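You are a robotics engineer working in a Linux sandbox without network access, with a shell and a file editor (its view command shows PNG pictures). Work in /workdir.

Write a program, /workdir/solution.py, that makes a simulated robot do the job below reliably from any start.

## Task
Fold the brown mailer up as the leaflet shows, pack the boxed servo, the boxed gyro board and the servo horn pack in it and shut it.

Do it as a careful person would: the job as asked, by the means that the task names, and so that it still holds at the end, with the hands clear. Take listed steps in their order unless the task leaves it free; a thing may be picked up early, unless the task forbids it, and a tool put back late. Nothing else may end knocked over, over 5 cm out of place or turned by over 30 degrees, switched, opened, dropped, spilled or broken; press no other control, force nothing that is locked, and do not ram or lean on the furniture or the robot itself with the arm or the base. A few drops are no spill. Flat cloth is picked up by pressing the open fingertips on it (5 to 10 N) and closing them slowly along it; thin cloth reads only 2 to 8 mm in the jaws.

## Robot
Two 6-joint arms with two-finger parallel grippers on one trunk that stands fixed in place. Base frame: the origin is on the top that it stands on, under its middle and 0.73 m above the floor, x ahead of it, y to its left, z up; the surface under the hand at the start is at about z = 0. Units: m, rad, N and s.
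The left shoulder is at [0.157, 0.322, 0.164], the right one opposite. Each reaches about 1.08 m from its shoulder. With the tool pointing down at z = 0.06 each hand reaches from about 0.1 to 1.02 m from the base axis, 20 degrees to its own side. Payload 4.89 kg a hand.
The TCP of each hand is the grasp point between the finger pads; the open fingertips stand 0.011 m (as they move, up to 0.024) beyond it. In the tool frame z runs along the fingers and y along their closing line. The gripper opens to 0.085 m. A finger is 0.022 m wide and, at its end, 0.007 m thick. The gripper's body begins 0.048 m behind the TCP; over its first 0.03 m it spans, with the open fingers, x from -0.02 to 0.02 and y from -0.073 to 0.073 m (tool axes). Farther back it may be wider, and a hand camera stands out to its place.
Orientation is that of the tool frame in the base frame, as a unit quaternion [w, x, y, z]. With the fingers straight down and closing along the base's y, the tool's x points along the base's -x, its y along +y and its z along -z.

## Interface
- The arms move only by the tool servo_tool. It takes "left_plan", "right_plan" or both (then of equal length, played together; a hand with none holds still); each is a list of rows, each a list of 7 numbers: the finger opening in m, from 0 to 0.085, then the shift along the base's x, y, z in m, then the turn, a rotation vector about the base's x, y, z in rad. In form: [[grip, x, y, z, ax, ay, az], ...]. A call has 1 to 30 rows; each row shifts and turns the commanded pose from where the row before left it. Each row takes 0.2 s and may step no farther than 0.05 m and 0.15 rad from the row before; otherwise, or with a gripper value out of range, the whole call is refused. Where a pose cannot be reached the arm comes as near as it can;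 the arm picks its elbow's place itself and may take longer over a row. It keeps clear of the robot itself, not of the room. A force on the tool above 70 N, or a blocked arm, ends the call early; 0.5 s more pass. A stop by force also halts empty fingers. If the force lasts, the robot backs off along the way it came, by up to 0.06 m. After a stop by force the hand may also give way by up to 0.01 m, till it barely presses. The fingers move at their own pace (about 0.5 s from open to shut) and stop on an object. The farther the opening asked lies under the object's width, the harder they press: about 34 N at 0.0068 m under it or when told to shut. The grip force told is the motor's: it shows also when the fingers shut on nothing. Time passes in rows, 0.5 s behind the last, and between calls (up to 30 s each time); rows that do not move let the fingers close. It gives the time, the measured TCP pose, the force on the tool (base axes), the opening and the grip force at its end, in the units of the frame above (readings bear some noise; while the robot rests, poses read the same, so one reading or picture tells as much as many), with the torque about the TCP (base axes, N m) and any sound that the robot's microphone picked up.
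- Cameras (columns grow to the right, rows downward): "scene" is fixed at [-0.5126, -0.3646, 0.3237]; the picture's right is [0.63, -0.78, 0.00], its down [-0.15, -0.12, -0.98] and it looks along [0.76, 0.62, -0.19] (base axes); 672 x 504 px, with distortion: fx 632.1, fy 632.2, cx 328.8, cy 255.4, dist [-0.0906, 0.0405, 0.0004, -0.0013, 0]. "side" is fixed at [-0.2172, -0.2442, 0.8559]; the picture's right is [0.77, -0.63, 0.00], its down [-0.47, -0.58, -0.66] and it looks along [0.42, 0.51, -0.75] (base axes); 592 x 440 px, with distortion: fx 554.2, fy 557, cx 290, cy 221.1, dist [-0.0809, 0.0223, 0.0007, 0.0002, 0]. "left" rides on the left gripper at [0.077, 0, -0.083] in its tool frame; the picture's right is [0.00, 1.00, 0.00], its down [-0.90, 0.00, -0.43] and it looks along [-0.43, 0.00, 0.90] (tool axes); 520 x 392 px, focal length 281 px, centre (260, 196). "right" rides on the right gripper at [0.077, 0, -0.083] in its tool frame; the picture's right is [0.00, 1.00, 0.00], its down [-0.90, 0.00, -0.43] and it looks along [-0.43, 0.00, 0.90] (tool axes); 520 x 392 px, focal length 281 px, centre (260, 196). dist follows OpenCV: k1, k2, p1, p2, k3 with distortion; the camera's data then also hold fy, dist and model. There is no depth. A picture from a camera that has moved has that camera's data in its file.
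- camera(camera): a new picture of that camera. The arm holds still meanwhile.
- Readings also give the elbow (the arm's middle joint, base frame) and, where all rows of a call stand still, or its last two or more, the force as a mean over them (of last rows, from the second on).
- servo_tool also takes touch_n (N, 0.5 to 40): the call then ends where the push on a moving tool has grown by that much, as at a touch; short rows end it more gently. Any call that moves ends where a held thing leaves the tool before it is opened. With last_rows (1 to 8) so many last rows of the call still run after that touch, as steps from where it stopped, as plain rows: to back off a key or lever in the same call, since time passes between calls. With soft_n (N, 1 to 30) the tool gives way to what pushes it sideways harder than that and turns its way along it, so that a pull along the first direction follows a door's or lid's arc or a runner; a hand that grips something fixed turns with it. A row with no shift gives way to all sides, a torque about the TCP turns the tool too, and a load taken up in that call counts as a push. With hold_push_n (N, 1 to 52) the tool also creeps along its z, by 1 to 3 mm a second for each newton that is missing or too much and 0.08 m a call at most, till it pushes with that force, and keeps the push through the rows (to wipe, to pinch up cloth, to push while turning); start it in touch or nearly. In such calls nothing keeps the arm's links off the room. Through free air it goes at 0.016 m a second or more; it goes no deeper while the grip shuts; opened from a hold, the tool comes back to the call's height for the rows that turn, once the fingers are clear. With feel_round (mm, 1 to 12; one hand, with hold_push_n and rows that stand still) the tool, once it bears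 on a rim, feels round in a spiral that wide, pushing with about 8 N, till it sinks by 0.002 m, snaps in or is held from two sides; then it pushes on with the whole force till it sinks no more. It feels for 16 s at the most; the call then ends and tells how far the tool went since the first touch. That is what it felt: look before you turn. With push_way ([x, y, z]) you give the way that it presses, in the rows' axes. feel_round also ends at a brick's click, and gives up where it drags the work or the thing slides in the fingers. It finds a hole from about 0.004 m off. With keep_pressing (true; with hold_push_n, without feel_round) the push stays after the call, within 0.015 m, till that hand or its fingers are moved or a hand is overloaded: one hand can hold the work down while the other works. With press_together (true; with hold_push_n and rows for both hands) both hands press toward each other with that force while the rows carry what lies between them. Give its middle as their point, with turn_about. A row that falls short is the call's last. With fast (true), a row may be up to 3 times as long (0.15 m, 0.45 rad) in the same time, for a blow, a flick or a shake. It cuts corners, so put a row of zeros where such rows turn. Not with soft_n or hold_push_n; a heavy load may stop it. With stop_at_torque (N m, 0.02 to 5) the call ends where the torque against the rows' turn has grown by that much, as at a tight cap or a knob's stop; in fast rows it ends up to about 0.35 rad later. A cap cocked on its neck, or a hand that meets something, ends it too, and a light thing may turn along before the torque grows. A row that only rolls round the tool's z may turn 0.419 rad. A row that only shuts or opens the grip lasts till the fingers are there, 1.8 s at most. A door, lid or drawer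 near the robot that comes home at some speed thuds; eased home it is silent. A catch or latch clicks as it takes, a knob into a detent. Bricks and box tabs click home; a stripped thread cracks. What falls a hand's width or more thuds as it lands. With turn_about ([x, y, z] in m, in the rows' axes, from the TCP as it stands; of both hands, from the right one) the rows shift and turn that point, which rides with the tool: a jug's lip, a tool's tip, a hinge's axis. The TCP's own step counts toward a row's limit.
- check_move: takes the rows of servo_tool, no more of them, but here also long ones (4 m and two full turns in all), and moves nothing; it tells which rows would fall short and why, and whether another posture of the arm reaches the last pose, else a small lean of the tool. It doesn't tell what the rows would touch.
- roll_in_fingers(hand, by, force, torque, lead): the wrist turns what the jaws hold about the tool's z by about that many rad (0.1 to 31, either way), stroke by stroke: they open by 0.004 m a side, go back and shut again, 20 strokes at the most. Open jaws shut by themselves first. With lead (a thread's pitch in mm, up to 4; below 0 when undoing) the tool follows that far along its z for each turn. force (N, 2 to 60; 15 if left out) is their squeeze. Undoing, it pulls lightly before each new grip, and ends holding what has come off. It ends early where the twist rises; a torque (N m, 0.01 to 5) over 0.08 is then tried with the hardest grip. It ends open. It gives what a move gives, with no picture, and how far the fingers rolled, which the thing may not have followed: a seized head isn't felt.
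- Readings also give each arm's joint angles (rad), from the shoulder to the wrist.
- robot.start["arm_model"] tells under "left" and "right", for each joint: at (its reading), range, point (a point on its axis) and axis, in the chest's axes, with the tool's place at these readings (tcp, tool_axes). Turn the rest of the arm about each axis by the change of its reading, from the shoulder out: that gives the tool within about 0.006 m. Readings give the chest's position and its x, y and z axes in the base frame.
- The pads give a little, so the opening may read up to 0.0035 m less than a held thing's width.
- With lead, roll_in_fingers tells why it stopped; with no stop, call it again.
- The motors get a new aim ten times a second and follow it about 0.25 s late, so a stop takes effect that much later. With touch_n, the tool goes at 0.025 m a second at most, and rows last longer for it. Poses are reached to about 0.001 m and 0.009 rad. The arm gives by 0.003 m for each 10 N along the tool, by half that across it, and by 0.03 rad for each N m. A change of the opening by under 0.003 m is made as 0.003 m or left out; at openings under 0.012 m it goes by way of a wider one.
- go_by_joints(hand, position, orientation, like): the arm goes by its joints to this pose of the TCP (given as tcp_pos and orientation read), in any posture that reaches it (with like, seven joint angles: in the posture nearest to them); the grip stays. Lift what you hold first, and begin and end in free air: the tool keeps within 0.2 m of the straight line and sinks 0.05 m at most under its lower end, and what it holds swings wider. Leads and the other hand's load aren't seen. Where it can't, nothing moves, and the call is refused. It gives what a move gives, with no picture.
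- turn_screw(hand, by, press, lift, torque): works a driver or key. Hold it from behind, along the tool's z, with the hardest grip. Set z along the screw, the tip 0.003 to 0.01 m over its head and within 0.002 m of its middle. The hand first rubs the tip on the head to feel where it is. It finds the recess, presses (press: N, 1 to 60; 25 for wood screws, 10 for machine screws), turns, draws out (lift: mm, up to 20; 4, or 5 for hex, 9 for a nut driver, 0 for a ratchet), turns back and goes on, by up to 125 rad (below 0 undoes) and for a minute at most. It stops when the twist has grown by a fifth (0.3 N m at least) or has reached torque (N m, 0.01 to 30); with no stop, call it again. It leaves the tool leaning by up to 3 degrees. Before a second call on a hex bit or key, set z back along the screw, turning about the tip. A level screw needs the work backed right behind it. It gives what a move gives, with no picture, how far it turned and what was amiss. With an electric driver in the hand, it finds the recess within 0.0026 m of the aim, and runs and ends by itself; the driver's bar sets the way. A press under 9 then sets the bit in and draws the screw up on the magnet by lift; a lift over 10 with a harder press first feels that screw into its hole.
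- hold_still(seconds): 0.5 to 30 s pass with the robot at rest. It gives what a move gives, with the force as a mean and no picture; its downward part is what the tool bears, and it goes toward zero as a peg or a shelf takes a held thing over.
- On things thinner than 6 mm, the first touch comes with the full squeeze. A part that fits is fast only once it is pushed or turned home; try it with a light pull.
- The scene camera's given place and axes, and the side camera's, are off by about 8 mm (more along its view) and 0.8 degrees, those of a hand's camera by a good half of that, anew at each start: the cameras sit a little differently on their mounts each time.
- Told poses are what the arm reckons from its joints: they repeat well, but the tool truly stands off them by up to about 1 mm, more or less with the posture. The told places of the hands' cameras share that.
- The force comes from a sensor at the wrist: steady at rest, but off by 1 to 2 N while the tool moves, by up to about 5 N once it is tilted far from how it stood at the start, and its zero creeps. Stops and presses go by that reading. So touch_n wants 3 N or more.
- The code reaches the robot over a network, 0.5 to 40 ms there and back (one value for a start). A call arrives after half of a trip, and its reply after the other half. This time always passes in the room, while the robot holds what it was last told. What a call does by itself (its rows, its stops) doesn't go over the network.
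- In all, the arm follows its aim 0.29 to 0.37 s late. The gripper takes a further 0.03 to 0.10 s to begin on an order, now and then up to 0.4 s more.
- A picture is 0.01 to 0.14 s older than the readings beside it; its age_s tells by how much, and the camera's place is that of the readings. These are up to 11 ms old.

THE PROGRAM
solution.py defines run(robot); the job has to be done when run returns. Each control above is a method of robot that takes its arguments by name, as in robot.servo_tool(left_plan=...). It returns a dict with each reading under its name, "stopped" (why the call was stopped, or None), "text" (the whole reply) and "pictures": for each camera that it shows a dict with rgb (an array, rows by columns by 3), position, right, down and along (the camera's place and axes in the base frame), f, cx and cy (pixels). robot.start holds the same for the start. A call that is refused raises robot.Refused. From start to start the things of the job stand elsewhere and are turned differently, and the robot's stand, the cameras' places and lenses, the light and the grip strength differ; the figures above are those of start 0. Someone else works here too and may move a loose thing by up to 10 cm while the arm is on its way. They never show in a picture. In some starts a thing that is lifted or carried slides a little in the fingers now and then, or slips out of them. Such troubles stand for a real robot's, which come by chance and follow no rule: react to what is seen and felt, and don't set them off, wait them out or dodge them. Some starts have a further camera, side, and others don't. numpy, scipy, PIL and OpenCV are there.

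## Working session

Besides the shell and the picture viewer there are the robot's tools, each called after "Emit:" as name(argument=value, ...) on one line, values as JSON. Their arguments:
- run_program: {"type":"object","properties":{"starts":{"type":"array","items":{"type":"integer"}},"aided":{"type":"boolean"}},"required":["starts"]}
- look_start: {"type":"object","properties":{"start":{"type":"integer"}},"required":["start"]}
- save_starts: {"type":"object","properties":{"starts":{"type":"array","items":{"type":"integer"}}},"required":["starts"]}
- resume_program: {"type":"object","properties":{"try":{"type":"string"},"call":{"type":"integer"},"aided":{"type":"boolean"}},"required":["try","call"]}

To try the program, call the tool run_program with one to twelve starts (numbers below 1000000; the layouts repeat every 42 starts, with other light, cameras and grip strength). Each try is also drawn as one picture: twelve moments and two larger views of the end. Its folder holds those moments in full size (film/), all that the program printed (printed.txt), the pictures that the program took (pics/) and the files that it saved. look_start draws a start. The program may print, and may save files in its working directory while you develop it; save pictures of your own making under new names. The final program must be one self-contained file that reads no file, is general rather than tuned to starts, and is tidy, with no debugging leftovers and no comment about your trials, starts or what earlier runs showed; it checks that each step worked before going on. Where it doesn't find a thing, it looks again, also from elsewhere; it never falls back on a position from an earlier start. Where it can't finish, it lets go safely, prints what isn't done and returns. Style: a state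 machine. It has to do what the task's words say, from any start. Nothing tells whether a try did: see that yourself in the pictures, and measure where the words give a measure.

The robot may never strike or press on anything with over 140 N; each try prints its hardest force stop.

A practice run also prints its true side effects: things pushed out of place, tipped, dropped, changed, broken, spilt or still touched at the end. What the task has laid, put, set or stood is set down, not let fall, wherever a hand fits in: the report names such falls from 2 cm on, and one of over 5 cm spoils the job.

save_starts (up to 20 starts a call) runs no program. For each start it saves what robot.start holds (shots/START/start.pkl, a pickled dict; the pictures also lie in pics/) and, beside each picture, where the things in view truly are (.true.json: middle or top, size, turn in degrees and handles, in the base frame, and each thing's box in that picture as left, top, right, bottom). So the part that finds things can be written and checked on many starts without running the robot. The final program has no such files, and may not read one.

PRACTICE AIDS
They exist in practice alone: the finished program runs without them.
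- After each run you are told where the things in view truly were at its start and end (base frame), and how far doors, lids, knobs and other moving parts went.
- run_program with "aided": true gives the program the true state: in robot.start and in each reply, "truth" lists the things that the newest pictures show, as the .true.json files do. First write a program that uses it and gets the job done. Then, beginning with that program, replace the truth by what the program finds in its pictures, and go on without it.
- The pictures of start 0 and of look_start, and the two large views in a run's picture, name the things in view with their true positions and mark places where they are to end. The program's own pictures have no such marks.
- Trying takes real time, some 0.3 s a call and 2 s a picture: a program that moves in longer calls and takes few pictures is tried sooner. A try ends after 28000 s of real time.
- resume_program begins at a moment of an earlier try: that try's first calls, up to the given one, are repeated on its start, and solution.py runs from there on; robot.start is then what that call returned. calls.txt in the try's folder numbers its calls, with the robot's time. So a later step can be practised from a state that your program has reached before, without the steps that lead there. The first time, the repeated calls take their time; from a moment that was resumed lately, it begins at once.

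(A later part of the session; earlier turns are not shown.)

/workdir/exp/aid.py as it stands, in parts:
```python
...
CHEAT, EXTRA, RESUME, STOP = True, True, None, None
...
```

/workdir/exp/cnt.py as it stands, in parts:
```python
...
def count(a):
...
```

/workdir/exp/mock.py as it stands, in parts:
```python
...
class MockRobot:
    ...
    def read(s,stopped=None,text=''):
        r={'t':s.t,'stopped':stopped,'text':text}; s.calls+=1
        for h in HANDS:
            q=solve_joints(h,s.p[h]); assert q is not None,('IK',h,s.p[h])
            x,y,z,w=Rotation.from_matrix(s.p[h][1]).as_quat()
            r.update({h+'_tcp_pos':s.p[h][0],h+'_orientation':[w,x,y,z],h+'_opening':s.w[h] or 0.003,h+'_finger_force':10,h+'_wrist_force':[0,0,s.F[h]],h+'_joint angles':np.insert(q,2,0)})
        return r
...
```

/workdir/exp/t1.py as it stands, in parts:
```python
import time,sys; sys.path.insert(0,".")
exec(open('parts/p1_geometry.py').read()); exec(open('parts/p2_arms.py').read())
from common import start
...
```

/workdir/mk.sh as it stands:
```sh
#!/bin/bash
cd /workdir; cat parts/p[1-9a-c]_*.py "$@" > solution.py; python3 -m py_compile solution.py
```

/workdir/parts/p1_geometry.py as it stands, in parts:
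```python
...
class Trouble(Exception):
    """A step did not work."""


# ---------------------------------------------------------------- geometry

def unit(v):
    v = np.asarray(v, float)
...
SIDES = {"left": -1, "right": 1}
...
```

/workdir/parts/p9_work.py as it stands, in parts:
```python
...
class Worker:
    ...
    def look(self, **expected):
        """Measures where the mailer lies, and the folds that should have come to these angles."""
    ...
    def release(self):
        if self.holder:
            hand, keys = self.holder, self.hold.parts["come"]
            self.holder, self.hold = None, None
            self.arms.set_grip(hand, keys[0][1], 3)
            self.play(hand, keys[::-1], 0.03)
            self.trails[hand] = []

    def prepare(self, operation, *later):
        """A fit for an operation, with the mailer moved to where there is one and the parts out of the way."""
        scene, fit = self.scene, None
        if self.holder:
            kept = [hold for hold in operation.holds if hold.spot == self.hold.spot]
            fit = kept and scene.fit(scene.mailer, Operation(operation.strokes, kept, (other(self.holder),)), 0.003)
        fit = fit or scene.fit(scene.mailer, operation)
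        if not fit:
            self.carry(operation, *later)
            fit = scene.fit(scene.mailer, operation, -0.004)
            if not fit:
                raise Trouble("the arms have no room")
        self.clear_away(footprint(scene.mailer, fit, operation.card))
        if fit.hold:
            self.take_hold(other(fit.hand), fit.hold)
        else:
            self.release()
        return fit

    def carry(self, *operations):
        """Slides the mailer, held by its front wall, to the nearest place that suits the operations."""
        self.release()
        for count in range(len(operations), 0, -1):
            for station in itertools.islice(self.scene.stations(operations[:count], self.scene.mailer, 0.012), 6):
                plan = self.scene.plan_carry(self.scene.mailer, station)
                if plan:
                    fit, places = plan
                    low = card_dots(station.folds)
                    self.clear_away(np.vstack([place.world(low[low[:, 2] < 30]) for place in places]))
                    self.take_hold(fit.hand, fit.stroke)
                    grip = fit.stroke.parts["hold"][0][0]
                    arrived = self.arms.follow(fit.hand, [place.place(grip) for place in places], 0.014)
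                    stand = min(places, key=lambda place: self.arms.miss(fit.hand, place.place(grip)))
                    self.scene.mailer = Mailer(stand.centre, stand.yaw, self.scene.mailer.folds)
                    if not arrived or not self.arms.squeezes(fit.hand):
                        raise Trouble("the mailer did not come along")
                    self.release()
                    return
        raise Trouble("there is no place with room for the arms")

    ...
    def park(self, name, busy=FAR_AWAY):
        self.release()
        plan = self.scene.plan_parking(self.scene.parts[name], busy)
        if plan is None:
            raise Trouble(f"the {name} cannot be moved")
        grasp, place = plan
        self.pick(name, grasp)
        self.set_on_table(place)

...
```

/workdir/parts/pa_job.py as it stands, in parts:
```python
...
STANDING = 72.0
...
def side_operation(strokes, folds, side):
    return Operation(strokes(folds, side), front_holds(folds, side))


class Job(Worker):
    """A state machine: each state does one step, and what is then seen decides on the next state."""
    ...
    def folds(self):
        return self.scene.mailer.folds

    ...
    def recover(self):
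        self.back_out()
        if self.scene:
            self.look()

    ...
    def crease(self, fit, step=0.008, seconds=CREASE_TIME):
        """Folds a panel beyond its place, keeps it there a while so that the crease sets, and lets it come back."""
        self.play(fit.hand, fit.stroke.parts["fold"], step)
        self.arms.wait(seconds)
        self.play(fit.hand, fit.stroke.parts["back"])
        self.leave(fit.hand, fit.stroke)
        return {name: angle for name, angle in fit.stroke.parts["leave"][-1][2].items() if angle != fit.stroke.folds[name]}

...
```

```bash
cd /workdir && cat parts/pa_job.py exp/aid.py exp/mock.py
```

```text
# ---------------------------------------------------------------- the job

STANDING = 72.0
CREASE_TIME = 6.0
# Where each part is set down across the mailer, and where it is pushed to.
BERTHS = {"servo horn pack": (26, 51), "boxed gyro board": (-26, -50), "boxed servo": (1, 1)}
TRIES = 5


def ear_operation(folds, side, wall):
    strokes = back_ear_strokes if wall == "back" else front_ear_strokes
    return Operation(strokes(folds, side), front_holds(folds, side))


def side_operation(strokes, folds, side):
    return Operation(strokes(folds, side), front_holds(folds, side))


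class Job(Worker):
    """A state machine: each state does one step, and what is then seen decides on the next state."""

    def __init__(self, robot):
        super().__init__(robot)
        self.locked, self.packed = set(), set()
        self.station = None
        self.pressed = self.upright = False
        self.tries = Counter()

    @property
    def folds(self):
        return self.scene.mailer.folds

    def next_state(self):
        """The first step that is not done, as its name and what it is about; None when all is done."""
        if self.scene is None:
            return "search",
        folds = self.folds
        for name in PARTS:
            if name not in self.scene.parts and name not in self.packed:
                return "seek", name
        if folds["front"] < STANDING:
            return ("raise_front",) if self.blank_suits(self.scene.mailer, 0.002) else ("place_blank",)
        if folds["back"] < 62:
            return "raise_back",
        if not self.pressed:
            return "press_back",
        sides = sorted(SIDES, key=lambda side: -SIDES[side] * np.cos(self.scene.mailer.yaw))
        for side in sides:
            for wall in ("back", "front"):
                if folds[f"{side} {wall} ear"] < STANDING:
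                    return "fold_ear", side, wall
        for side in sides:
            if side not in self.locked:
                if folds[side + " outer"] < 25:
                    return "lift_side", side
                return ("roll_side", side) if self.upright or self.locked else ("right_back", side)
        for name in BERTHS:
            if name not in self.packed:
                return "pack", name
        for side in sides:
            if folds[side + " wing"] < STANDING:
                return "fold_wing", side
        if folds["lid"] < 86:
            return ("bend_flap",) if folds["flap"] < 25 else ("shut_lid",)
        return None

    def run(self):
        try:
            while state := self.next_state():
                self.tries[state] += 1
                if self.tries[state] > (30 if state[0] == "place_blank" else TRIES):
                    raise Trouble(f"{' '.join(state)} did not work")
                print(*state)
                try:
                    getattr(self, state[0])(*state[1:])
                except Trouble as trouble:
                    print(f"  {trouble}")
                    self.recover()
            print("The mailer is packed and shut.")
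        except Trouble as trouble:
            print(f"Not done: {trouble}.")
        self.back_out()
        for hand in HANDS:
            self.retire(hand)

    def recover(self):
        self.back_out()
        if self.scene:
            self.look()

    # states

    def search(self):
        self.survey(FROM_ABOVE if self.tries["search",] % 2 else FROM_AROUND)

    def seek(self, name):
        self.find_part(name)

    def front_operation(self):
        return Operation(front_strokes(self.folds), base_holds(self.folds))

    @cached_property
    def back_stations(self):
        folds = self.folds | {"front": sprung_back(FRONT_TOP)}
        operation = Operation(back_strokes(folds, FIRST_LIFT), side_holds(folds))
        return list(itertools.islice(self.scene.stations([operation], Placed(BETWEEN_ARMS, self.scene.mailer.yaw), 0.03), 2))

    def blank_suits(self, blank, room=STATION_ROOM):
        """Whether the front wall can be raised there, and the mailer then be slid on by it to raise the back."""
        raised = Mailer(blank.centre, blank.yaw, {"front": sprung_back(FRONT_TOP)})
        return self.scene.fit(blank, self.front_operation(), room, room) and any(
            self.scene.plan_carry(raised, station) for station in self.back_stations)

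    def place_blank(self):
        """One push of the flat blank toward a place where both arms have room to raise the front wall."""
        scene = self.scene
        stations = filter(self.blank_suits, scene.stations([self.front_operation()], scene.mailer, 0.04))
        for station in itertools.chain(filter(None, [self.station]), itertools.islice(stations, 4)):
            plan = scene.plan_pushes(station, self.blank_suits)
            if plan:
                break
        else:
            raise Trouble("the blank cannot be pushed to a place with room for the arms")
        self.station = station
        self.clear_away(np.vstack([footprint(places[0], fit) for fit, places in plan]
                                  + [place.world(FLAT_CARD) for _, places in plan for place in places]))
        fit, places = plan[0]
        self.push_blank(fit)
        scene.mailer = places[-1]
        self.look()

    def crease(self, fit, step=0.008, seconds=CREASE_TIME):
        """Folds a panel beyond its place, keeps it there a while so that the crease sets, and lets it come back."""
        self.play(fit.hand, fit.stroke.parts["fold"], step)
        self.arms.wait(seconds)
        self.play(fit.hand, fit.stroke.parts["back"])
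        self.leave(fit.hand, fit.stroke)
        return {name: angle for name, angle in fit.stroke.parts["leave"][-1][2].items() if angle != fit.stroke.folds[name]}

    def raise_panel(self, fit, force):
        """Finds a flat panel's edge by touch, works the fingers under it and folds it up."""
        hand, stroke, mailer = fit.hand, fit.stroke, self.scene.mailer
        self.approach(hand, stroke)
        if "walk" in stroke.parts:
            self.feel_down(hand, 0.016)
            inward = mailer.axes @ stroke.notes["inward"]
            self.arms.stand(hand, 16, hold_push_n=force, push_way=inward.tolist())
            offset = self.arms.pose(hand)[0] - self.scene.mailer.place(stroke.parts["felt"][0][0])[0]
            if abs(offset @ inward) > 0.007:
                raise Trouble("the card's edge was not felt")
            self.play(hand, stroke.parts["walk"], shift=offset)
        return self.crease(fit)

    def raise_front(self):
        expected = self.raise_panel(self.prepare(self.front_operation()), 10)
        self.release()
        self.look(**expected)

    def raise_back(self):
        """Raises the back wall by the flap's edge; where the arms lack room to do it at once, in two goes."""
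        folds = self.folds
        operation = Operation(back_strokes(folds, BACK_LIFT), side_holds(folds))
        if folds["back"] < 30 and not self.scene.fit(self.scene.mailer, operation):
            operation = Operation(back_strokes(folds, FIRST_LIFT), side_holds(folds))
        expected = self.raise_panel(self.prepare(operation), 9)
        self.look(**expected, lid=2.0)

    def press_back(self):
        fit = self.prepare(Operation(back_press_strokes(self.folds), side_holds(self.folds)))
        self.approach(fit.hand, fit.stroke)
        self.look(**self.crease(fit, 0.006))
        self.pressed = True

    def fold_ear(self, side, wall):
        later = [ear_operation(self.folds | {side + " back ear": 95}, side, "front")] if wall == "back" else []
        fit = self.prepare(ear_operation(self.folds, side, wall), *later)
        self.approach(fit.hand, fit.stroke)
        self.look(**self.crease(fit, 0.006))

    def lift_side(self, side):
        lifted_folds = self.folds | {side + " outer": 40}
        fit = self.prepare(side_operation(lift_strokes, self.folds, side), side_operation(roll_strokes, lifted_folds, side),
                           side_operation(upright_strokes, lifted_folds, side))
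        self.look(**self.raise_panel(fit, 7))

    def right_back(self, side):
        fit = self.prepare(side_operation(upright_strokes, self.folds, side), side_operation(roll_strokes, self.folds, side))
        self.approach(fit.hand, fit.stroke)
        expected = self.crease(fit, 0.006, 2)
        self.upright = True
        self.look(**expected)

    def roll_side(self, side):
        """Rolls the inner wall over the ears, draws it down till its tabs click, and presses it home."""
        fit = self.prepare(side_operation(roll_strokes, self.folds, side))
        hand, stroke, arms = fit.hand, fit.stroke, self.arms
        self.approach(hand, stroke)
        clicks = arms.clicks
        self.play(hand, stroke.parts["fold"], 0.008)
        self.play(hand, stroke.parts["shut"], 0.005)
        arms.set_grip(hand, 0.0, 3)
        for _ in range(3):
            arms.set_grip(hand, PINCH_OPEN, 3)
            self.play(hand, stroke.parts["leave"][:1], 0.004, shift=0.003 * UP)
            arms.set_grip(hand, 0.007, 3)
            for _ in range(4):
                if arms.clicks < clicks + 2:
                    arms.shift(hand, -0.003 * UP, 0.001)
            if arms.clicks >= clicks + 2:
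                break
        arms.set_grip(hand, PINCH_OPEN, 3)
        self.leave(hand, stroke)
        self.play(hand, stroke.parts["seat"], 0.01)
        arms.shift(hand, -0.016 * UP, 0.002, touch_n=4)
        arms.stand(hand, 8, hold_push_n=18, push_way=[0, 0, -1])
        arms.shift(hand, 0.05 * UP)
        self.trails[hand] = []
        if arms.clicks > clicks:
            self.locked.add(side)
        self.scene.mailer.folds.update({name: 90.0 for name in (*side_panels(side), side + " front ear", side + " back ear", "front", "back")})
        self.look()

    def pack(self, name):
        scene = self.scene
        hands = [hand for hand in HANDS if scene.fit_grasp(scene.parts[name], packing_grasps(name), (hand,))]
        if not hands:
            self.park(name)
            return
        fit = self.prepare(Operation(packing_strokes(self.folds, name, *BERTHS[name]), hands=hands))
        grasp = scene.fit_grasp(scene.parts[name], packing_grasps(name), (fit.hand,))
        if not grasp:
            raise Trouble(f"the {name} is out of reach")
        self.pick(name, grasp)
        hand, keys = fit.hand, fit.stroke.parts
        self.go(hand, scene.mailer.place(keys["come"][0][0]))
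        self.glance(hand)
        self.set_down(scene.mailer, keys["come"][:-1], keys["leave"][0][1])
        if "push" in keys:
            self.play(hand, keys["leave"][:1])
            self.play(hand, keys["push"][:1], 0.01)
            self.play(hand, keys["push"][1:], 0.008)
            self.trails[hand] = []
        else:
            self.leave(hand, fit.stroke)
        self.packed.add(name)
        self.look()

    def fold_wing(self, side):
        fit = self.prepare(side_operation(wing_strokes, self.folds, side))
        self.approach(fit.hand, fit.stroke)
        self.look(**self.crease(fit))

    def bend_flap(self):
        holds = top_holds(self.folds)
        fit = self.prepare(Operation(flap_strokes(self.folds), holds), Operation(lid_strokes(self.folds | {"flap": 40}), holds))
        self.approach(fit.hand, fit.stroke)
        self.arms.set_grip(fit.hand, fit.stroke.parts["fold"][0][1], 3)
        self.look(flap=self.crease(fit, seconds=3)["flap"])

    def shut_lid(self):
        fit = self.prepare(Operation(lid_strokes(self.folds), top_holds(self.folds)))
        hand, keys = fit.hand, fit.stroke.parts
        self.approach(hand, fit.stroke)
        self.play(hand, keys["fold"] + keys["back"], 0.006)
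        self.play(hand, keys["shut"], 0.005)
        self.arms.shift(hand, -0.008 * UP, 0.002, touch_n=6)
        self.leave(hand, fit.stroke)
        self.release()
        self.look(lid=90.0, flap=90.0)


def run(robot):
    Job(robot).run()


# ---- development helpers
import pickle, os, time, traceback
np.set_printoptions(suppress=True, legacy='1.25')
CHEAT, EXTRA, RESUME, STOP = True, True, None, None
def truth_of(res):
    t = res.get('truth') or []; t = t['things'] if isinstance(t, dict) else t
    return {x['name'].replace('brown mailer ', ''): x for x in t}
def short(n): return n.replace('front wall','front').replace('back wall','back').replace('tuck flap','flap').replace('outer wall','outer').replace('inner wall','inner').replace('wall top','top').replace('lid wing','wing')
def abbr(n): return ''.join(w[0] for w in n.split()).upper() if ' ' in n else n
def notes(r): return [l[:110] for l in r['text'].split('\n') if l and not l.startswith(('t:', 'left_', 'right_', 'chest', 'left joints', 'right joints', 'stops so far'))]
def ps(m): return f'({m.centre[0]:.3f},{m.centre[1]:.3f},{m.yaw/DEG%360:.1f})'
def true_mailer(t):
    f = {short(k): v['now'] for k, v in t.items() if 'now' in v and short(k) in PANELS}; pose = None
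    for k in ('front wall', 'back wall'):
        if k in t:
            a = np.array(t[k]['axis']); yaw = np.arctan2(a[1], a[0]) + (np.pi if k == 'front wall' else 0)
            pose = (np.array(t[k]['pivot']) + turn(yaw * UP)[:, 1] * (0.0565 if k == 'front wall' else -0.0565), yaw)
    if 'brown mailer' in t: pose = (t['brown mailer']['centre'], t['brown mailer']['yaw'] * DEG)
    return pose, f
class Spy:
    def __init__(s, robot): s.robot = robot; s.start = robot.start; s.last = None; s.n = 0
    def __getattr__(s, name):
        def call(**k):
            r = s.last = getattr(s.robot, name)(**k); s.n += 1
            if name != 'camera' and ((r['stopped'] and 'touch_n' not in k) or 'heard' in r['text']): print(f'    #{s.n} t={r["t"]}', notes(r))
            return r
        return call
class DevJob(Job):
    def __init__(s, robot):
        s.spy = Spy(robot); Job.__init__(s, s.spy); s.tag = ''; s.t = {}; s.log = []; s.k = 0; take = s.eyes.take
        def logged(hand):
            p = take(hand); r = s.spy.last; t = truth_of(r); s.t.update(t); m = s.scene and s.scene.mailer
            d = {k: v for k, v in r['pictures'][hand].items() if k != 'rgb'}
            s.log.append(dict(hand=hand, data=d, png=cv2.imencode('.png', p.rgb)[1], joints={h: s.arms.joints(h) for h in HANDS}, opening={h: s.arms.opening(h) for h in HANDS},
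                              truth=t, tag=s.tag, state=s.now, n=s.spy.n, belief=m and (m.centre, m.yaw, dict(m.folds)), mounts=dict(s.eyes.mounts), greys=dict(s.eyes.greys)))
            return p
        s.eyes.take = logged; s.now = None; s.cpu = time.process_time()
    def flush(s):
        if s.log: pickle.dump(s.log, open(f'log_{s.k:03d}.pkl', 'wb')); s.log = []
    def next_state(s):
        s.flush(); s.k += 1; sc = s.scene
        pickle.dump(dict(scene=sc and ((sc.low, sc.high), sc.obstacles, (sc.mailer.centre, sc.mailer.yaw, sc.mailer.folds), {n: (p.centre, p.yaw) for n, p in sc.parts.items()}),
                         locked=s.locked, packed=s.packed, upright=s.upright, pressed=s.pressed, mounts=s.eyes.mounts, greys=s.eyes.greys, grip=s.arms.grip, holder=s.holder,
                         hold=s.hold and (s.hold.folds, s.hold.touches, s.hold.notes, s.hold.parts)), open(f'state_{s.spy.n:04d}.pkl', 'wb'))
        s.now = Job.next_state(s)
        print(f'== #{s.spy.n} t={s.arms.reading["t"]:.0f} cpu={time.process_time() - s.cpu:.0f}', end=' ')
        if STOP and s.now and s.now[0] == STOP: raise Trouble('dev stop')
        return s.now
    def resume(s, path):
        d = pickle.load(open(path, 'rb')); b, o, m, parts = d['scene']
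        s.scene = Scene(b, o, Mailer(*m)); s.scene.parts = {n: Part(n, *v) for n, v in parts.items()}
        s.locked, s.packed, s.upright, s.eyes.mounts, s.eyes.greys, s.arms.grip, s.holder = (d[k] for k in ('locked', 'packed', 'upright', 'mounts', 'greys', 'grip', 'holder'))
        s.pressed = d.get('pressed', False)
        if d['hold']: f, t, n, p = d['hold']; s.hold = Stroke(f, t, **n); s.hold.parts = p
    def compare(s, tag, folds=False):
        pose, f = true_mailer(s.t); m = s.scene.mailer
        if pose is None: print('   ', tag, 'no truth'); return None
        e = Mailer(*pose, m.folds | f); d = e.local(m.centre); tilt = s.t.get('brown mailer', {}).get('tilt')
        if folds or e.apart(m) > 0.0025:
            print('   ', tag, ps(e), f'err {d[0]:.1f},{d[1]:.1f},{wrap(m.yaw - e.yaw) / DEG:.1f}', f'tilt {tilt}' if tilt else '',
                  ' '.join(f'{abbr(k)}={v:.0f}({m.folds[k]:.0f})' for k, v in sorted(f.items()) if abs(v - m.folds[k]) > 2.5) if folds else '')
        return e
    def survey(s, slants):
        s.tag = 'survey'; Job.survey(s, slants); s.compare('survey', True); sc = s.scene
        print('    table', np.round([*sc.low, *sc.high], 2), 'obstacles', len(sc.obstacles), np.round([*sc.obstacles[:-1].min(0, initial=9), *sc.obstacles[:-1].max(0, initial=-9)], 2),
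              {n[-5:]: (round(np.linalg.norm(p.centre[:2] - s.t[n]['centre'][:2]) * 1000), round(wrap(2 * (p.yaw - s.t[n]['yaw'] * DEG)) / 2 / DEG)) for n, p in sc.parts.items() if n in s.t})
    def glance(s, hand):
        s.tag = 'glance'; s.t = {}; Job.glance(s, hand); e = s.compare('glance'); s.tag = ''
        if CHEAT and e and e.apart(s.scene.mailer) > 0.004: s.scene.mailer = Mailer(e.centre, e.yaw, s.scene.mailer.folds); print('    CHEAT')
    def look(s, **expected):
        s.tag = 'look'; s.t = {}; Job.look(s, **expected); m = s.scene.mailer
        if EXTRA and expected:
            s.tag = 'extra'; cloud = m.cloud()[::8]
            for bearings in ((45, 135), (225, 315)):
                s.view(cloud, 0.42, [(35, m.yaw / DEG + b + d) for b in bearings for d in (-20, 0, 20)])
        e = s.compare('look', True); s.tag = ''
        if CHEAT and e:
            keep = {k: v for k, v in e.folds.items() if abs(v) > 4 and (m.folds[k] != 0 or k in expected)}
            if e.apart(m) > 0.004: print('    CHEAT')
            else: e = m
            s.scene.mailer = Mailer(e.centre, e.yaw, m.folds | keep)
    def prepare(s, op, *l):
        f = Job.prepare(s, op, *l); print(f'    fit {f.hand[0]}{op.strokes.index(f.stroke)} hold {[h.spot for h in op.holds].index(f.hold.spot) if f.hold else None} room {f.room * 1000:.0f} #{s.spy.n}'); return f
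    def carry(s, *ops):
        Job.carry(s, *ops); print(f'    carried to {ps(s.scene.mailer)} #{s.spy.n}')
    def park(s, name, busy=FAR_AWAY):
        s.tag = 'park'; Job.park(s, name, busy); print(f'    parked {name[-5:]} {ps(s.scene.parts[name])} #{s.spy.n}')
    def push_blank(s, fit):
        print('    push', fit.hand, np.round(fit.stroke.parts['push'][0][0][0][:2] * 1000), '->', np.round(fit.stroke.parts['push'][-1][0][0][:2] * 1000)); Job.push_blank(s, fit)
    def place_blank(s):
        look = s.look
        def told(**k): print('    predicted', ps(s.scene.mailer), 'station', ps(s.station)); look(**k)
        s.look = told
        try: Job.place_blank(s)
        finally: del s.look
def run(robot):
    job = DevJob(robot)
    if RESUME: job.resume(RESUME)
    try: job.run()
    except Exception: print(traceback.format_exc()[-900:])
    job.flush(); print('calls', job.spy.n, 't', job.arms.reading['t'], 'cpu', round(time.process_time() - job.cpu))
import sys,time,io,contextlib,traceback; sys.path[:0]=['/workdir','/workdir/exp']
from pl import *
import solution as SOL
from common import start
class MockRobot:
    def __init__(s,i):
        st=start(i); s.start={k:v for k,v in st.items() if k!='pictures'}; a=Arms(s); s.p={h:a.pose(h) for h in HANDS}; s.w={h:0.085 for h in HANDS}; s.t=0; s.calls=0; s.pics=0; s.F={h:0 for h in HANDS}; s.q={}
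    def read(s,stopped=None,text=''):
        r={'t':s.t,'stopped':stopped,'text':text}; s.calls+=1
        for h in HANDS:
            q=solve_joints(h,s.p[h]); assert q is not None,('IK',h,s.p[h])
            x,y,z,w=Rotation.from_matrix(s.p[h][1]).as_quat()
            r.update({h+'_tcp_pos':s.p[h][0],h+'_orientation':[w,x,y,z],h+'_opening':s.w[h] or 0.003,h+'_finger_force':10,h+'_wrist_force':[0,0,s.F[h]],h+'_joint angles':np.insert(q,2,0)})
        return r
    def hold_still(s,seconds): s.t+=seconds; return s.read()
    def servo_tool(s,left_plan=None,right_plan=None,touch_n=None,hold_push_n=None,push_way=None,keep_pressing=False):
        h='left' if left_plan else 'right'; plan=left_plan or right_plan; assert 1<=len(plan)<=30; went=0; s.t+=0.5; s.F[h]=30*keep_pressing
        for row in plan:
            assert 0<=row[0]<=0.085 and np.linalg.norm(row[1:4])<=0.05 and np.linalg.norm(row[4:])<=0.15,row
            s.p[h]=(s.p[h][0]+row[1:4],turn(row[4:])@s.p[h][1]); s.w[h]=row[0]; s.t+=0.2; went+=np.linalg.norm(row[1:4])
            q=solve_joints(h,s.p[h]); assert q is not None,('IK row',h,np.round(s.q.get(h,0),2))
            if h in s.q and np.abs(q-s.q[h]).max()>0.6: print('  JUMP',h,np.round(s.q[h],2),np.round(q,2))
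            s.q[h]=q
            if touch_n and went>0.008: return s.read('touch')
        if hold_push_n and push_way[2]==0: s.p[h]=(s.p[h][0]+0.009*np.array(push_way),s.p[h][1])
        return s.read(text='heard: click, click' if row[0]==0.007 else '')
class MockJob(Job):
    def survey(s,slants):
        for hand in HANDS: s.arms.shift(hand,max(0.0,CLEAR_HEIGHT-s.arms.aim[hand][0][2])*UP,0.045)
        for hand,spot in SURVEY if s.full else ():
            if not s.view(np.array([*spot,0.0])+0.28*PATCH,SURVEY_HEIGHT,slants,(hand,)): print('  NO VIEW',hand,spot)
        s.scene=scene_of(s.i)
    def glance(s,hand): s.arms.robot.pics+=1
    def look(s,**ex):
        m=s.scene.mailer; d=np.zeros(3)
        if not any(m.folds.values()) and not ex: d=s.rng.normal(size=3)*[0.008,0.008,0.06]
        m=s.scene.mailer=Mailer(m.centre[:2]+d[:2],m.yaw+d[2],m.folds|ex)
        if s.full and not s.view(m.cloud()[::8],0.42,FROM_ABOVE): print('  NO VIEW')
    def carry(s,*ops):
        t=time.time(); Job.carry(s,*ops); print(f'  carried {ps(s.scene.mailer)} {time.time()-t:.0f}s')
    def park(s,name,busy=FAR_AWAY):
        t=time.time(); Job.park(s,name,busy); print(f'  parked {name[-5:]} {ps(s.scene.parts[name])} {time.time()-t:.0f}s')
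    def prepare(s,op,*l):
        f=Job.prepare(s,op,*l); print(f'  [{f.hand[0]}{op.strokes.index(f.stroke)} {f.room*1000:.0f} {ps(s.scene.mailer)}]'); return f
def one(a):
    i,full=a
    R=MockRobot(i); J=MockJob(R); J.i=i; J.full=full; J.rng=np.random.default_rng(i); t=time.time()
    def take(h): R.pics+=1; return True
    J.eyes.take=take; SOL.best_part=lambda pics,name,scene,near=None: near
    out=io.StringIO()
    with contextlib.redirect_stdout(out):
        try: J.run()
        except Exception: traceback.print_exc(file=out)
    txt=out.getvalue(); open(f'/tmp/mock_{i}.txt','w').write(txt)
    L=txt.split('\n'); bad=[l.strip() for l in L if l.startswith('  ') and not l.startswith(('  [','  carried','  parked','  File','   '))]
    return f"{i} cpu {time.time()-t:.0f} sim {R.t:.0f} calls {R.calls} pics {R.pics} push {txt.count('place_blank')} park {txt.count('parked')} carry {txt.count('carried')} | {L[-2][:120]} {dict(Counter(bad))}"
if __name__=='__main__':
    from multiprocessing import Pool
    full='full' in sys.argv; ids=[int(a) for a in sys.argv[1:] if a.isdigit()] or range(42)
    for o in Pool(1 if "one" in sys.argv else 2).imap(one,[(i,full) for i in ids]): print(o[:900],flush=True)
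```

```bash
cd /workdir && python3 - <<'E'
import re
def sub(f,a,b,n=1):
    s=open(f).read(); assert s.count(a)>=1,(f,a); open(f,'w').write(s.replace(a,b) if n==0 else s.replace(a,b,n))
sub('parts/p1_geometry.py','''    """A step did not work."""
''','''    """A step did not work."""


class NoWay(Trouble):
    """No plan was found for a step."""
''')
for a in ['"the arms have no room"','f"the {name} cannot be moved"','"there is no place with room for the arms"']:
    sub('parts/p9_work.py','raise Trouble('+a,'raise NoWay('+a)
sub('parts/pa_job.py','raise Trouble("the blank cannot','raise NoWay("the blank cannot')
sub('parts/pa_job.py','''                except Trouble as trouble:
                    print(f"  {trouble}")
''','''                except Trouble as trouble:
                    print(f"  {trouble}")
                    self.tries["no way", state] += isinstance(trouble, NoWay)
                    if self.tries["no way", state] > 1:
                        raise
''')
sub('parts/pa_job.py','''        fit = self.prepare(side_operation(upright_strokes, self.folds, side), side_operation(roll_strokes, self.folds, side))
''','''        righting, rolling = (side_operation(strokes, self.folds, side) for strokes in (upright_strokes, roll_strokes))
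        if not self.scene.fit(self.scene.mailer, rolling, 0.002):
            self.carry(rolling, righting)
        fit = self.prepare(righting, rolling)
''')
sub('parts/pa_job.py','if folds["front"] < STANDING:','if folds["front"] < 55:')
sub('parts/pa_job.py','''        self.release()
        self.look(**expected)

    def raise_back''','''        self.release()
        self.look(**expected, **{side + " front ear": SPLAYED for side in SIDES})

    def raise_back''')
sub('parts/pa_job.py','''        self.look(**self.crease(fit, 0.006))
        self.pressed = True''','''        self.look(**self.crease(fit, 0.006), **{side + " back ear": SPLAYED for side in SIDES})
        self.pressed = True''')
sub('parts/pa_job.py','STANDING = 72.0','STANDING, SPLAYED = 72.0, -8.0')
sub('exp/aid.py','''    def resume(s, path):''','''    def recover(s):
        s.troubles = getattr(s, 'troubles', 0) + 1
        if s.troubles > TROUBLES: raise Trouble('dev stop: troubles')
        Job.recover(s)
    def resume(s, path):''')
sub('exp/aid.py','CHEAT, EXTRA, RESUME, STOP = True, True, None, None','CHEAT, EXTRA, RESUME, STOP, TROUBLES = True, True, None, None, 2')
sub('exp/aid.py','''print(f'== #{s.spy.n} t={s.arms.reading["t"]:.0f} cpu={time.process_time() - s.cpu:.0f}', end=' ')''','''print(f'== #{s.spy.n} t={s.arms.reading["t"]:.0f} cpu={time.process_time() - s.cpu:.0f} {time.strftime("%H:%M:%S")}', end=' ')''')
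E
./mk.sh && time OMP_NUM_THREADS=1 python3 exp/mock.py 0 23 6 8
```

```text
0 cpu 78 sim 993 calls 351 pics 47 push 5 park 2 carry 7 | The mailer is packed and shut. {}
23 cpu 88 sim 948 calls 336 pics 42 push 1 park 4 carry 5 | The mailer is packed and shut. {}
6 cpu 86 sim 942 calls 335 pics 44 push 4 park 3 carry 5 | The mailer is packed and shut. {}
8 cpu 101 sim 1001 calls 356 pics 48 push 4 park 2 carry 8 | The mailer is packed and shut. {}
real	3m10.926s
user	5m44.328s
sys	0m1.992s
```

```bash
cd /workdir && ./mk.sh exp/aid.py
```

```text
(no output)
```

Emit:
run_program(starts=[0,23,6], aided=true)

```text
start 0: the program ran to its end; ended at 1770 s after 616 calls; force stops 0; side effects: none; picture: runs/053_start0/film.png
truly, at the start (base frame, m): brown mailer middle [0.103, 0.221, 0.002], turned -86.0 degrees; boxed servo middle [0.214, 0.443, 0.01], turned -48.0 degrees; brown mailer inside top [0.107, 0.222, 0.003], turned -86.0 degrees; boxed gyro board middle [0.368, -0.091, 0.009], turned -116.0 degrees; servo horn pack middle [0.261, 0.004, 0.009], turned 141.0 degrees; mailer leaflet middle [0.506, 0.22, 0.133], turned -92.0 degrees; brown mailer right lid wing middle [0.285, 0.129, 0.002], turned to 0.0 degrees (shut 90.0, open 0.0); brown mailer tuck flap middle [0.36, 0.24, 0.002], turned to -0.0 degrees (shut 90.0, open 0.0); brown mailer lid middle [0.277, 0.234, 0.002], turned to -0.0 degrees (shut 90.0, open 0.0); brown mailer right back ear middle [0.198, 0.113, 0.002], turned to 0.0 degrees (shut 90.0, open 0.0); door lever middle [0.772, 0.762, 0.291], turned to -0.0 degrees (shut 0.0, open 40.0); brown mailer back wall middle [0.191, 0.228, 0.002], turned to -0.0 degrees (shut 90.0, open 0.0); light switch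 rocker middle [0.733, 0.35, 0.463], turned to 7.0 degrees (shut -7.0, open 7.0); brown mailer left lid wing middle [0.27, 0.339, 0.002], turned to 0.0 degrees (shut 90.0, open 0.0); brown mailer right wall top middle [0.115, 0.062, 0.002], turned to 0.0 degrees (shut 90.0, open 0.0); brown mailer right inner wall middle [0.117, 0.028, 0.002], turned to 0.0 degrees (shut 90.0, open 0.0)
truly, at the end (base frame, m): brown mailer middle [0.322, -0.122, 0.002], turned -74.0 degrees; brown mailer inside top [0.326, -0.121, 0.003], turned -74.0 degrees; boxed gyro board middle [0.305, -0.065, 0.012], turned 13.0 degrees; servo horn pack middle [0.335, -0.176, 0.012], turned -162.0 degrees; light switch rocker middle [0.733, 0.35, 0.463], turned to 7.0 degrees (shut -7.0, open 7.0)
truly, parts that move: brown mailer right lid wing turns from 90 (shut) to 0 (open) degrees: 0 at the start, -1.5 to 150.8 on the way, 89.1 at the end; brown mailer tuck flap turns from 90 (shut) to 0 (open) degrees: -0 at the start, -0 to 101.5 on the way, 88.1 at the end; brown mailer lid turns from 90 (shut) to 0 (open) degrees: -0 at the start, -3.7 to 91.5 on the way, 91.5 at the end; brown mailer right back ear turns from 90 (shut) to 0 (open) degrees: 0 at the start, -26.4 to 161.1 on the way, 89.5 at the end; door lever turns from 0 (shut) to 40 (open) degrees: -0 at the start, -0 to -0 on the way, -0 at the end; brown mailer back wall turns from 90 (shut) to 0 (open) degrees: -0 at the start, -0.1 to 147.4 on the way, 90.9 at the end; light switch rocker turns from -7 (shut) to 7 (open) degrees: 7 at the start, 7 to 7 on the way, 7 at the end; brown mailer left lid wing turns from 90 (shut) to 0 (open) degrees: 0 at the start, 0 to 152.6 on the way, 89.7 at the end
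9,-0.122,315.0) err -2.6,-2.7,-3.0  lid=0(7)
    CHEAT
== #431 t=1250 cpu=159 15:22:09 pack servo horn pack
    fit r0 hold None room 14 #433
    glance (0.319,-0.122,315.0) err -2.0,0.4,-0.5  
    look (0.320,-0.122,315.0) err -1.5,2.9,-0.9  lid=0(7)
    CHEAT
== #449 t=1294 cpu=160 15:22:41 pack boxed gyro board
    fit r0 hold None room 14 #449
    glance (0.320,-0.122,315.0) err -2.5,-0.7,-0.3  
    look (0.319,-0.122,315.0) err -0.8,3.3,-0.7  lid=0(7)
== #465 t=1339 cpu=162 15:23:16 pack boxed servo
    #473 t=1362.5 ['stopped in row 8 (left hand): the held thing left the tool; the commanded pose is now the measured one']
  the boxed servo has slipped out
    look (0.319,-0.122,315.0) err -1.3,5.2,-0.7  lid=0(7)
    CHEAT
== #476 t=1370 cpu=164 15:23:38 pack boxed servo
    fit r0 hold None room 14 #476
  the boxed servo has been moved
    look (0.319,-0.122,315.0) err -1.4,4.7,-0.5  lid=0(7)
    CHEAT
== #486 t=1399 cpu=166 15:23:57 pack boxed servo
    fit r0 hold None room 14 #486
    glance (0.319,-0.122,315.0) err -2.3,0.6,-0.3  
    look (0.319,-0.122,315.0) err -1.1,3.2,-0.8  lid=0(7)
    CHEAT
== #501 t=1438 cpu=169 15:24:23 fold_wing right
    carried to (0.320,-0.120,300.0) #508
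    glance (0.320,-0.121,300.0) err -1.1,3.8,1.4  
    CHEAT
    fit r0 hold 0 room 14 #514
    #518 t=1484.8 ['stopped in row 23 (right hand): the held thing left the tool; the commanded pose is now the measured one']
    look (0.319,-0.121,300.0) err -5.5,-1.4,-2.5  lid=1(7)
    CHEAT
== #529 t=1517 cpu=173 15:25:57 fold_wing left
    carried to (0.320,-0.200,300.0) #540
    fit l0 hold 2 room 12 #544
    look (0.319,-0.202,300.0) err -1.6,-0.4,0.0  lid=1(7) RW=89(91)
== #559 t=1598 cpu=182 15:27:39 bend_flap
    carried to (0.320,-0.120,285.0) #569
    glance (0.320,-0.121,285.0) err -1.3,2.2,0.9  
    fit r0 hold 0 room 8 #575
    look (0.321,-0.122,286.0) err -0.4,-4.4,-0.6  lid=-1(7)
    CHEAT
== #589 t=1690 cpu=203 15:29:22 shut_lid
    #590 t=1692.1 ['stopped in row 3 (left hand): the held thing left the tool; the commanded pose is now the measured one']
    glance (0.321,-0.122,286.0) err 0.2,-0.3,-1.2  
    fit l1 hold 1 room 13 #597
    glance (0.321,-0.122,286.0) err -1.7,1.6,-0.5  
    #606 t=1738.3 ['stopped in row 3 (right hand): the held thing left the tool; the commanded pose is now the measured one']
    look (0.322,-0.122,286.0) err -1.8,-1.5,-0.2  lid=92(82)
== #615 t=1766 cpu=208 15:30:28 The mailer is packed and shut.
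calls 616 t 1770.2 cpu 208

start 23: the program ran to its end; ended at 1390 s after 486 calls; force stops 1, the hardest at 82 N; side effects: none; picture: runs/053_start23/film.png
truly, at the start (base frame, m): brown mailer middle [0.271, -0.088, 0.002], turned 123.0 degrees; boxed servo middle [0.241, -0.355, 0.01], turned -131.0 degrees; brown mailer inside top [0.267, -0.09, 0.003], turned 123.0 degrees; boxed gyro board middle [0.056, 0.094, 0.009], turned 40.0 degrees; servo horn pack middle [0.261, 0.208, 0.009], turned -30.0 degrees; brown mailer front wall middle [0.344, -0.04, 0.002], turned to 0.0 degrees (shut 90.0, open 0.0); brown mailer left front ear middle [0.406, -0.137, 0.002], turned to -0.0 degrees (shut 90.0, open 0.0); brown mailer right front ear middle [0.28, 0.055, 0.002], turned to -0.0 degrees (shut 90.0, open 0.0); brown mailer left inner wall middle [0.377, -0.251, 0.002], turned to 0.0 degrees (shut 90.0, open 0.0); brown mailer left wall top middle [0.358, -0.222, 0.002], turned to 0.0 degrees (shut 90.0, open 0.0)
truly, at the end (base frame, m): brown mailer middle [0.32, 0.12, 0.002], turned -135.0 degrees; boxed servo middle [0.4, -0.44, 0.01], turned -131.0 degrees; brown mailer inside top [0.323, 0.117, 0.003], turned -135.0 degrees; boxed gyro board middle [0.32, 0.558, 0.009], turned 85.0 degrees; servo horn pack middle [0.281, 0.68, 0.009], turned -27.0 degrees; brown mailer tuck flap middle [0.385, 0.055, 0.199], turned to 0.7 degrees (shut 90.0, open 0.0)
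truly, parts that move: brown mailer front wall turns from 90 (shut) to 0 (open) degrees: 0 at the start, 0 to 144 on the way, 84.7 at the end; brown mailer left front ear turns from 90 (shut) to 0 (open) degrees: -0 at the start, -20.9 to 158.8 on the way, 93.7 at the end; brown mailer right front ear turns from 90 (shut) to 0 (open) degrees: -0 at the start, -20.9 to 159 on the way, 79.4 at the end; brown mailer left inner wall turns from 90 (shut) to 0 (open) degrees: 0 at the start, 0 to 113 on the way, 39.8 at the end; brown mailer left wall top turns from 90 (shut) to 0 (open) degrees: 0 at the start, 0 to 108 on the way, 63.2 at the end; brown mailer back wall turns from 90 (shut) to 0 (open) degrees: -0 at the start, -0.1 to 146.3 on the way, 80 at the end; brown mailer right back ear turns from 90 (shut) to 0 (open) degrees: 0 at the start, -23.4 to 153.9 on the way, 90.3 at the end; brown mailer right outer wall turns from 90 (shut) to 0 (open) degrees: -0 at the start, -0.1 to 90.5 on the way, 16.4 at the end
ld 2 room 14 #187
    look (0.241,-0.001,195.0) err -3.8,-0.6,-0.5  
    CHEAT
== #201 t=655 cpu=180 15:12:17 fold_ear right back
    carried to (0.360,0.080,195.0) #212
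    fit r3 hold 0 room 14 #216
    glance (0.360,0.080,195.0) err 2.3,-0.8,-0.3  
    look (0.360,0.080,195.0) err -0.6,3.3,-0.3  RBE=90(97)
== #232 t=766 cpu=202 15:14:23 fold_ear right front
    fit r0 hold 0 room 14 #232
    glance (0.360,0.080,195.0) err 1.4,-2.2,-0.1  
    look (0.360,0.080,195.0) err 0.9,0.1,-0.5  
== #247 t=811 cpu=204 15:15:22 lift_side left
    parked  pack (0.280,0.680,152.4) #263
    glance (0.360,0.080,195.0) err -0.3,-1.9,1.0  
    carried to (0.240,0.080,210.0) #271
    fit l0 hold 0 room -0 #277
    look (0.241,0.083,210.0) err 0.6,1.3,0.4  
== #295 t=954 cpu=214 15:17:35 right_back left
    fit l0 hold 0 room 13 #295
    glance (0.241,0.083,210.0) err 5.1,-2.0,0.6  
    CHEAT
    look (0.241,0.083,210.0) err 3.8,1.6,0.6  back=81(86)
    CHEAT
== #309 t=985 cpu=216 15:18:26 roll_side left
    fit l0 hold 0 room 13 #309
    #315 t=1003.6 ['stopped in row 16 (left hand): the held thing left the tool; the commanded pose is now the measured one']
    look (0.241,0.083,210.0) err 20.0,-3.1,-3.7  back=81(90) LI=67(90)
    CHEAT
== #347 t=1057 cpu=218 15:20:21 roll_side left
    fit l0 hold 0 room 13 #347
    glance (0.241,0.083,210.0) err 2.9,0.1,0.3  
    look (0.241,0.083,210.0) err 17.3,-4.3,-3.9  back=74(90) LBE=97(90) LFE=102(90)
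    CHEAT
== #383 t=1128 cpu=219 15:21:54 roll_side left
    fit l0 hold 0 room 13 #383
    #387 t=1142.2 ['heard: click, click']
    look (0.241,0.083,210.0) err 14.6,-4.4,-3.5  back=74(90) LBE=94(90) LFE=94(90)
    CHEAT
== #402 t=1172 cpu=221 15:22:50 lift_side right
    carried to (0.320,0.120,225.0) #414
    fit r0 hold 0 room 8 #418
    look (0.319,0.120,225.0) err 1.2,0.1,0.3  LI=40(90) LO=26(90) LT=63(90)
== #437 t=1284 cpu=233 15:24:44 roll_side right
    fit r0 hold 0 room 14 #437
    glance (0.319,0.120,225.0) err 1.9,-1.8,0.5  
    #467 t=1339.4 ['stopped in row 4 (right hand): the held thing left the tool; the commanded pose is now the measured one']
    look (0.320,0.120,225.0) err 0.8,-1.8,3.2  back=81(90) RI=72(90)
    CHEAT
== #474 t=1351 cpu=234 15:26:05 roll_side right
    fit r0 hold 0 room 14 #474
    #480 t=1367.0 ['stopped in row 11 (right hand): the force on the tool passed its limit at 82 N (the readings are from after th']
  the right hand was stopped
Not done: dev stop: troubles.
calls 486 t 1389.8 cpu 235

start 6: the program ran to its end; ended at 1960 s after 619 calls; force stops 0; side effects: none; picture: runs/053_start6/film.png
truly, at the start (base frame, m): brown mailer middle [0.115, 0.23, 0.002], turned -83.0 degrees; boxed servo middle [0.23, 0.443, 0.01], turned 152.0 degrees; brown mailer inside top [0.119, 0.231, 0.003], turned -83.0 degrees; boxed gyro board middle [0.242, -0.042, 0.009], turned 125.0 degrees; servo horn pack middle [0.103, -0.082, 0.009], turned -80.0 degrees; mailer leaflet middle [0.542, 0.125, 0.133], turned -81.0 degrees; door lever middle [0.772, 0.761, 0.291], turned to -0.0 degrees (shut 0.0, open 40.0); brown mailer right lid wing middle [0.301, 0.147, 0.002], turned to 0.0 degrees (shut 90.0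, open 0.0); brown mailer left lid wing middle [0.275, 0.356, 0.002], turned to 0.0 degrees (shut 90.0, open 0.0); light switch rocker middle [0.734, 0.35, 0.463], turned to 7.0 degrees (shut -7.0, open 7.0); brown mailer right back ear middle [0.215, 0.127, 0.002], turned to 0.0 degrees (shut 90.0, open 0.0); brown mailer tuck flap middle [0.37, 0.262, 0.002], turned to -0.0 degrees (shut 90.0, open 0.0); brown mailer right inner wall middle [0.139, 0.038, 0.002], turned to 0.0 degrees (shut 90.0, open 0.0); brown mailer right wall top middle [0.135, 0.072, 0.002], turned to 0.0 degrees (shut 90.0, open 0.0); brown mailer lid middle [0.288, 0.252, 0.002], turned to -0.0 degrees (shut 90.0, open 0.0); brown mailer left back ear middle [0.186, 0.355, 0.002], turned to 0.0 degrees (shut 90.0, open 0.0)
truly, at the end (base frame, m): brown mailer middle [0.363, -0.12, 0.002], turned -75.0 degrees; boxed servo middle [0.362, -0.121, 0.013], turned 15.0 degrees; brown mailer inside top [0.366, -0.119, 0.003], turned -75.0 degrees; boxed gyro board middle [0.345, -0.067, 0.012], turned -165.0 degrees; servo horn pack middle [0.374, -0.177, 0.012], turned -163.0 degrees; light switch rocker middle [0.734, 0.35, 0.463], turned to 7.0 degrees (shut -7.0, open 7.0)
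truly, parts that move: door lever turns from 0 (shut) to 40 (open) degrees: -0 at the start, -0 to -0 on the way, -0 at the end; brown mailer right lid wing turns from 90 (shut) to 0 (open) degrees: 0 at the start, 0 to 149.7 on the way, 89.1 at the end; brown mailer left lid wing turns from 90 (shut) to 0 (open) degrees: 0 at the start, 0 to 147.4 on the way, 89 at the end; light switch rocker turns from -7 (shut) to 7 (open) degrees: 7 at the start, 7 to 7 on the way, 7 at the end; brown mailer right back ear turns from 90 (shut) to 0 (open) degrees: 0 at the start, -21.8 to 152.3 on the way, 89.5 at the end; brown mailer tuck flap turns from 90 (shut) to 0 (open) degrees: -0 at the start, -0.2 to 101.3 on the way, 88.1 at the end; brown mailer right inner wall turns from 90 (shut) to 0 (open) degrees: 0 at the start, 0 to 101.2 on the way, 94.1 at the end; brown mailer right wall top turns from 90 (shut) to 0 (open) degrees: 0 at the start, -0.1 to 85.6 on the way, 85.2 at the end
.0,-0.2  
    look (0.319,-0.122,285.0) err -0.6,-0.4,-0.3  LFE=93(96)
== #360 t=1237 cpu=279 15:21:16 lift_side right
    fit r0 hold 0 room 11 #367
    look (0.320,-0.122,285.0) err -0.1,0.3,0.1  RO=41(37)
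== #385 t=1315 cpu=281 15:22:48 right_back right
    fit r0 hold 0 room 14 #385
    glance (0.320,-0.122,285.0) err -1.7,2.1,0.3  
    look (0.320,-0.122,285.0) err -2.0,1.8,0.3  back=84(87) lid=1(-2)
== #398 t=1343 cpu=284 15:23:32 roll_side right
    fit r0 hold 0 room 14 #398
    glance (0.320,-0.122,285.0) err -3.1,2.8,-0.1  
    CHEAT
    #408 t=1367.3 ['heard: click, click']
    look (0.320,-0.122,285.0) err -6.5,2.2,0.4  lid=1(-2) RI=94(90) RT=86(90)
    CHEAT
== #416 t=1385 cpu=285 15:24:24 lift_side left
    carried to (0.360,-0.160,285.0) #426
    fit l0 hold 0 room 14 #432
    look (0.359,-0.160,285.0) err -1.8,-0.7,-0.6  lid=0(-2)
== #450 t=1491 cpu=295 15:26:17 roll_side left
    fit l0 hold 0 room 14 #450
    glance (0.360,-0.160,285.0) err 0.1,-2.5,-0.6  
    #462 t=1518.5 ['heard: click, click']
    look (0.360,-0.160,285.0) err -0.8,-1.5,-0.6  lid=0(-2)
== #470 t=1533 cpu=296 15:27:14 pack servo horn pack
    fit r0 hold None room 14 #472
    glance (0.360,-0.160,285.0) err -3.2,2.3,-0.3  
    CHEAT
    look (0.360,-0.160,285.0) err -0.4,-3.7,-0.4  lid=0(-2)
== #492 t=1600 cpu=300 15:28:00 pack boxed gyro board
    fit r0 hold None room 14 #492
    glance (0.360,-0.160,285.0) err -1.7,2.4,-0.1  
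    look (0.360,-0.160,285.0) err -0.1,-3.9,-0.4  lid=0(-2)
    CHEAT
== #510 t=1647 cpu=303 15:28:35 pack boxed servo
    fit l0 hold None room 14 #510
    look (0.360,-0.160,285.0) err -0.1,0.5,-0.1  lid=0(-2)
== #528 t=1701 cpu=307 15:29:15 fold_wing right
    glance (0.360,-0.160,285.0) err -1.2,1.5,0.8  
    fit r0 hold 0 room 14 #534
    look (0.362,-0.158,286.0) err -2.1,-7.0,-2.3  
    CHEAT
== #548 t=1761 cpu=312 15:30:33 fold_wing left
    fit l0 hold 2 room 14 #556
    look (0.361,-0.159,286.0) err -0.9,-7.9,-0.4  
    CHEAT
== #571 t=1829 cpu=317 15:32:00 bend_flap
    carried to (0.360,-0.120,285.0) #581
    fit r0 hold 0 room 14 #587
    look (0.362,-0.120,285.0) err -1.5,0.1,0.0  LW=87(89)
== #601 t=1906 cpu=326 15:33:17 shut_lid
    fit r0 hold 0 room 8 #601
    #610 t=1935.3 ['stopped in row 4 (left hand): the held thing left the tool; the commanded pose is now the measured one']
    look (0.363,-0.120,285.0) err -0.9,-2.6,0.2  lid=92(88)
== #618 t=1956 cpu=330 15:34:10 The mailer is packed and shut.
calls 619 t 1960.4 cpu 330
```

```bash
cd /workdir; ls runs | tail -5
```

```text
051_start0
052_start0
053_start0
053_start23
053_start6
```

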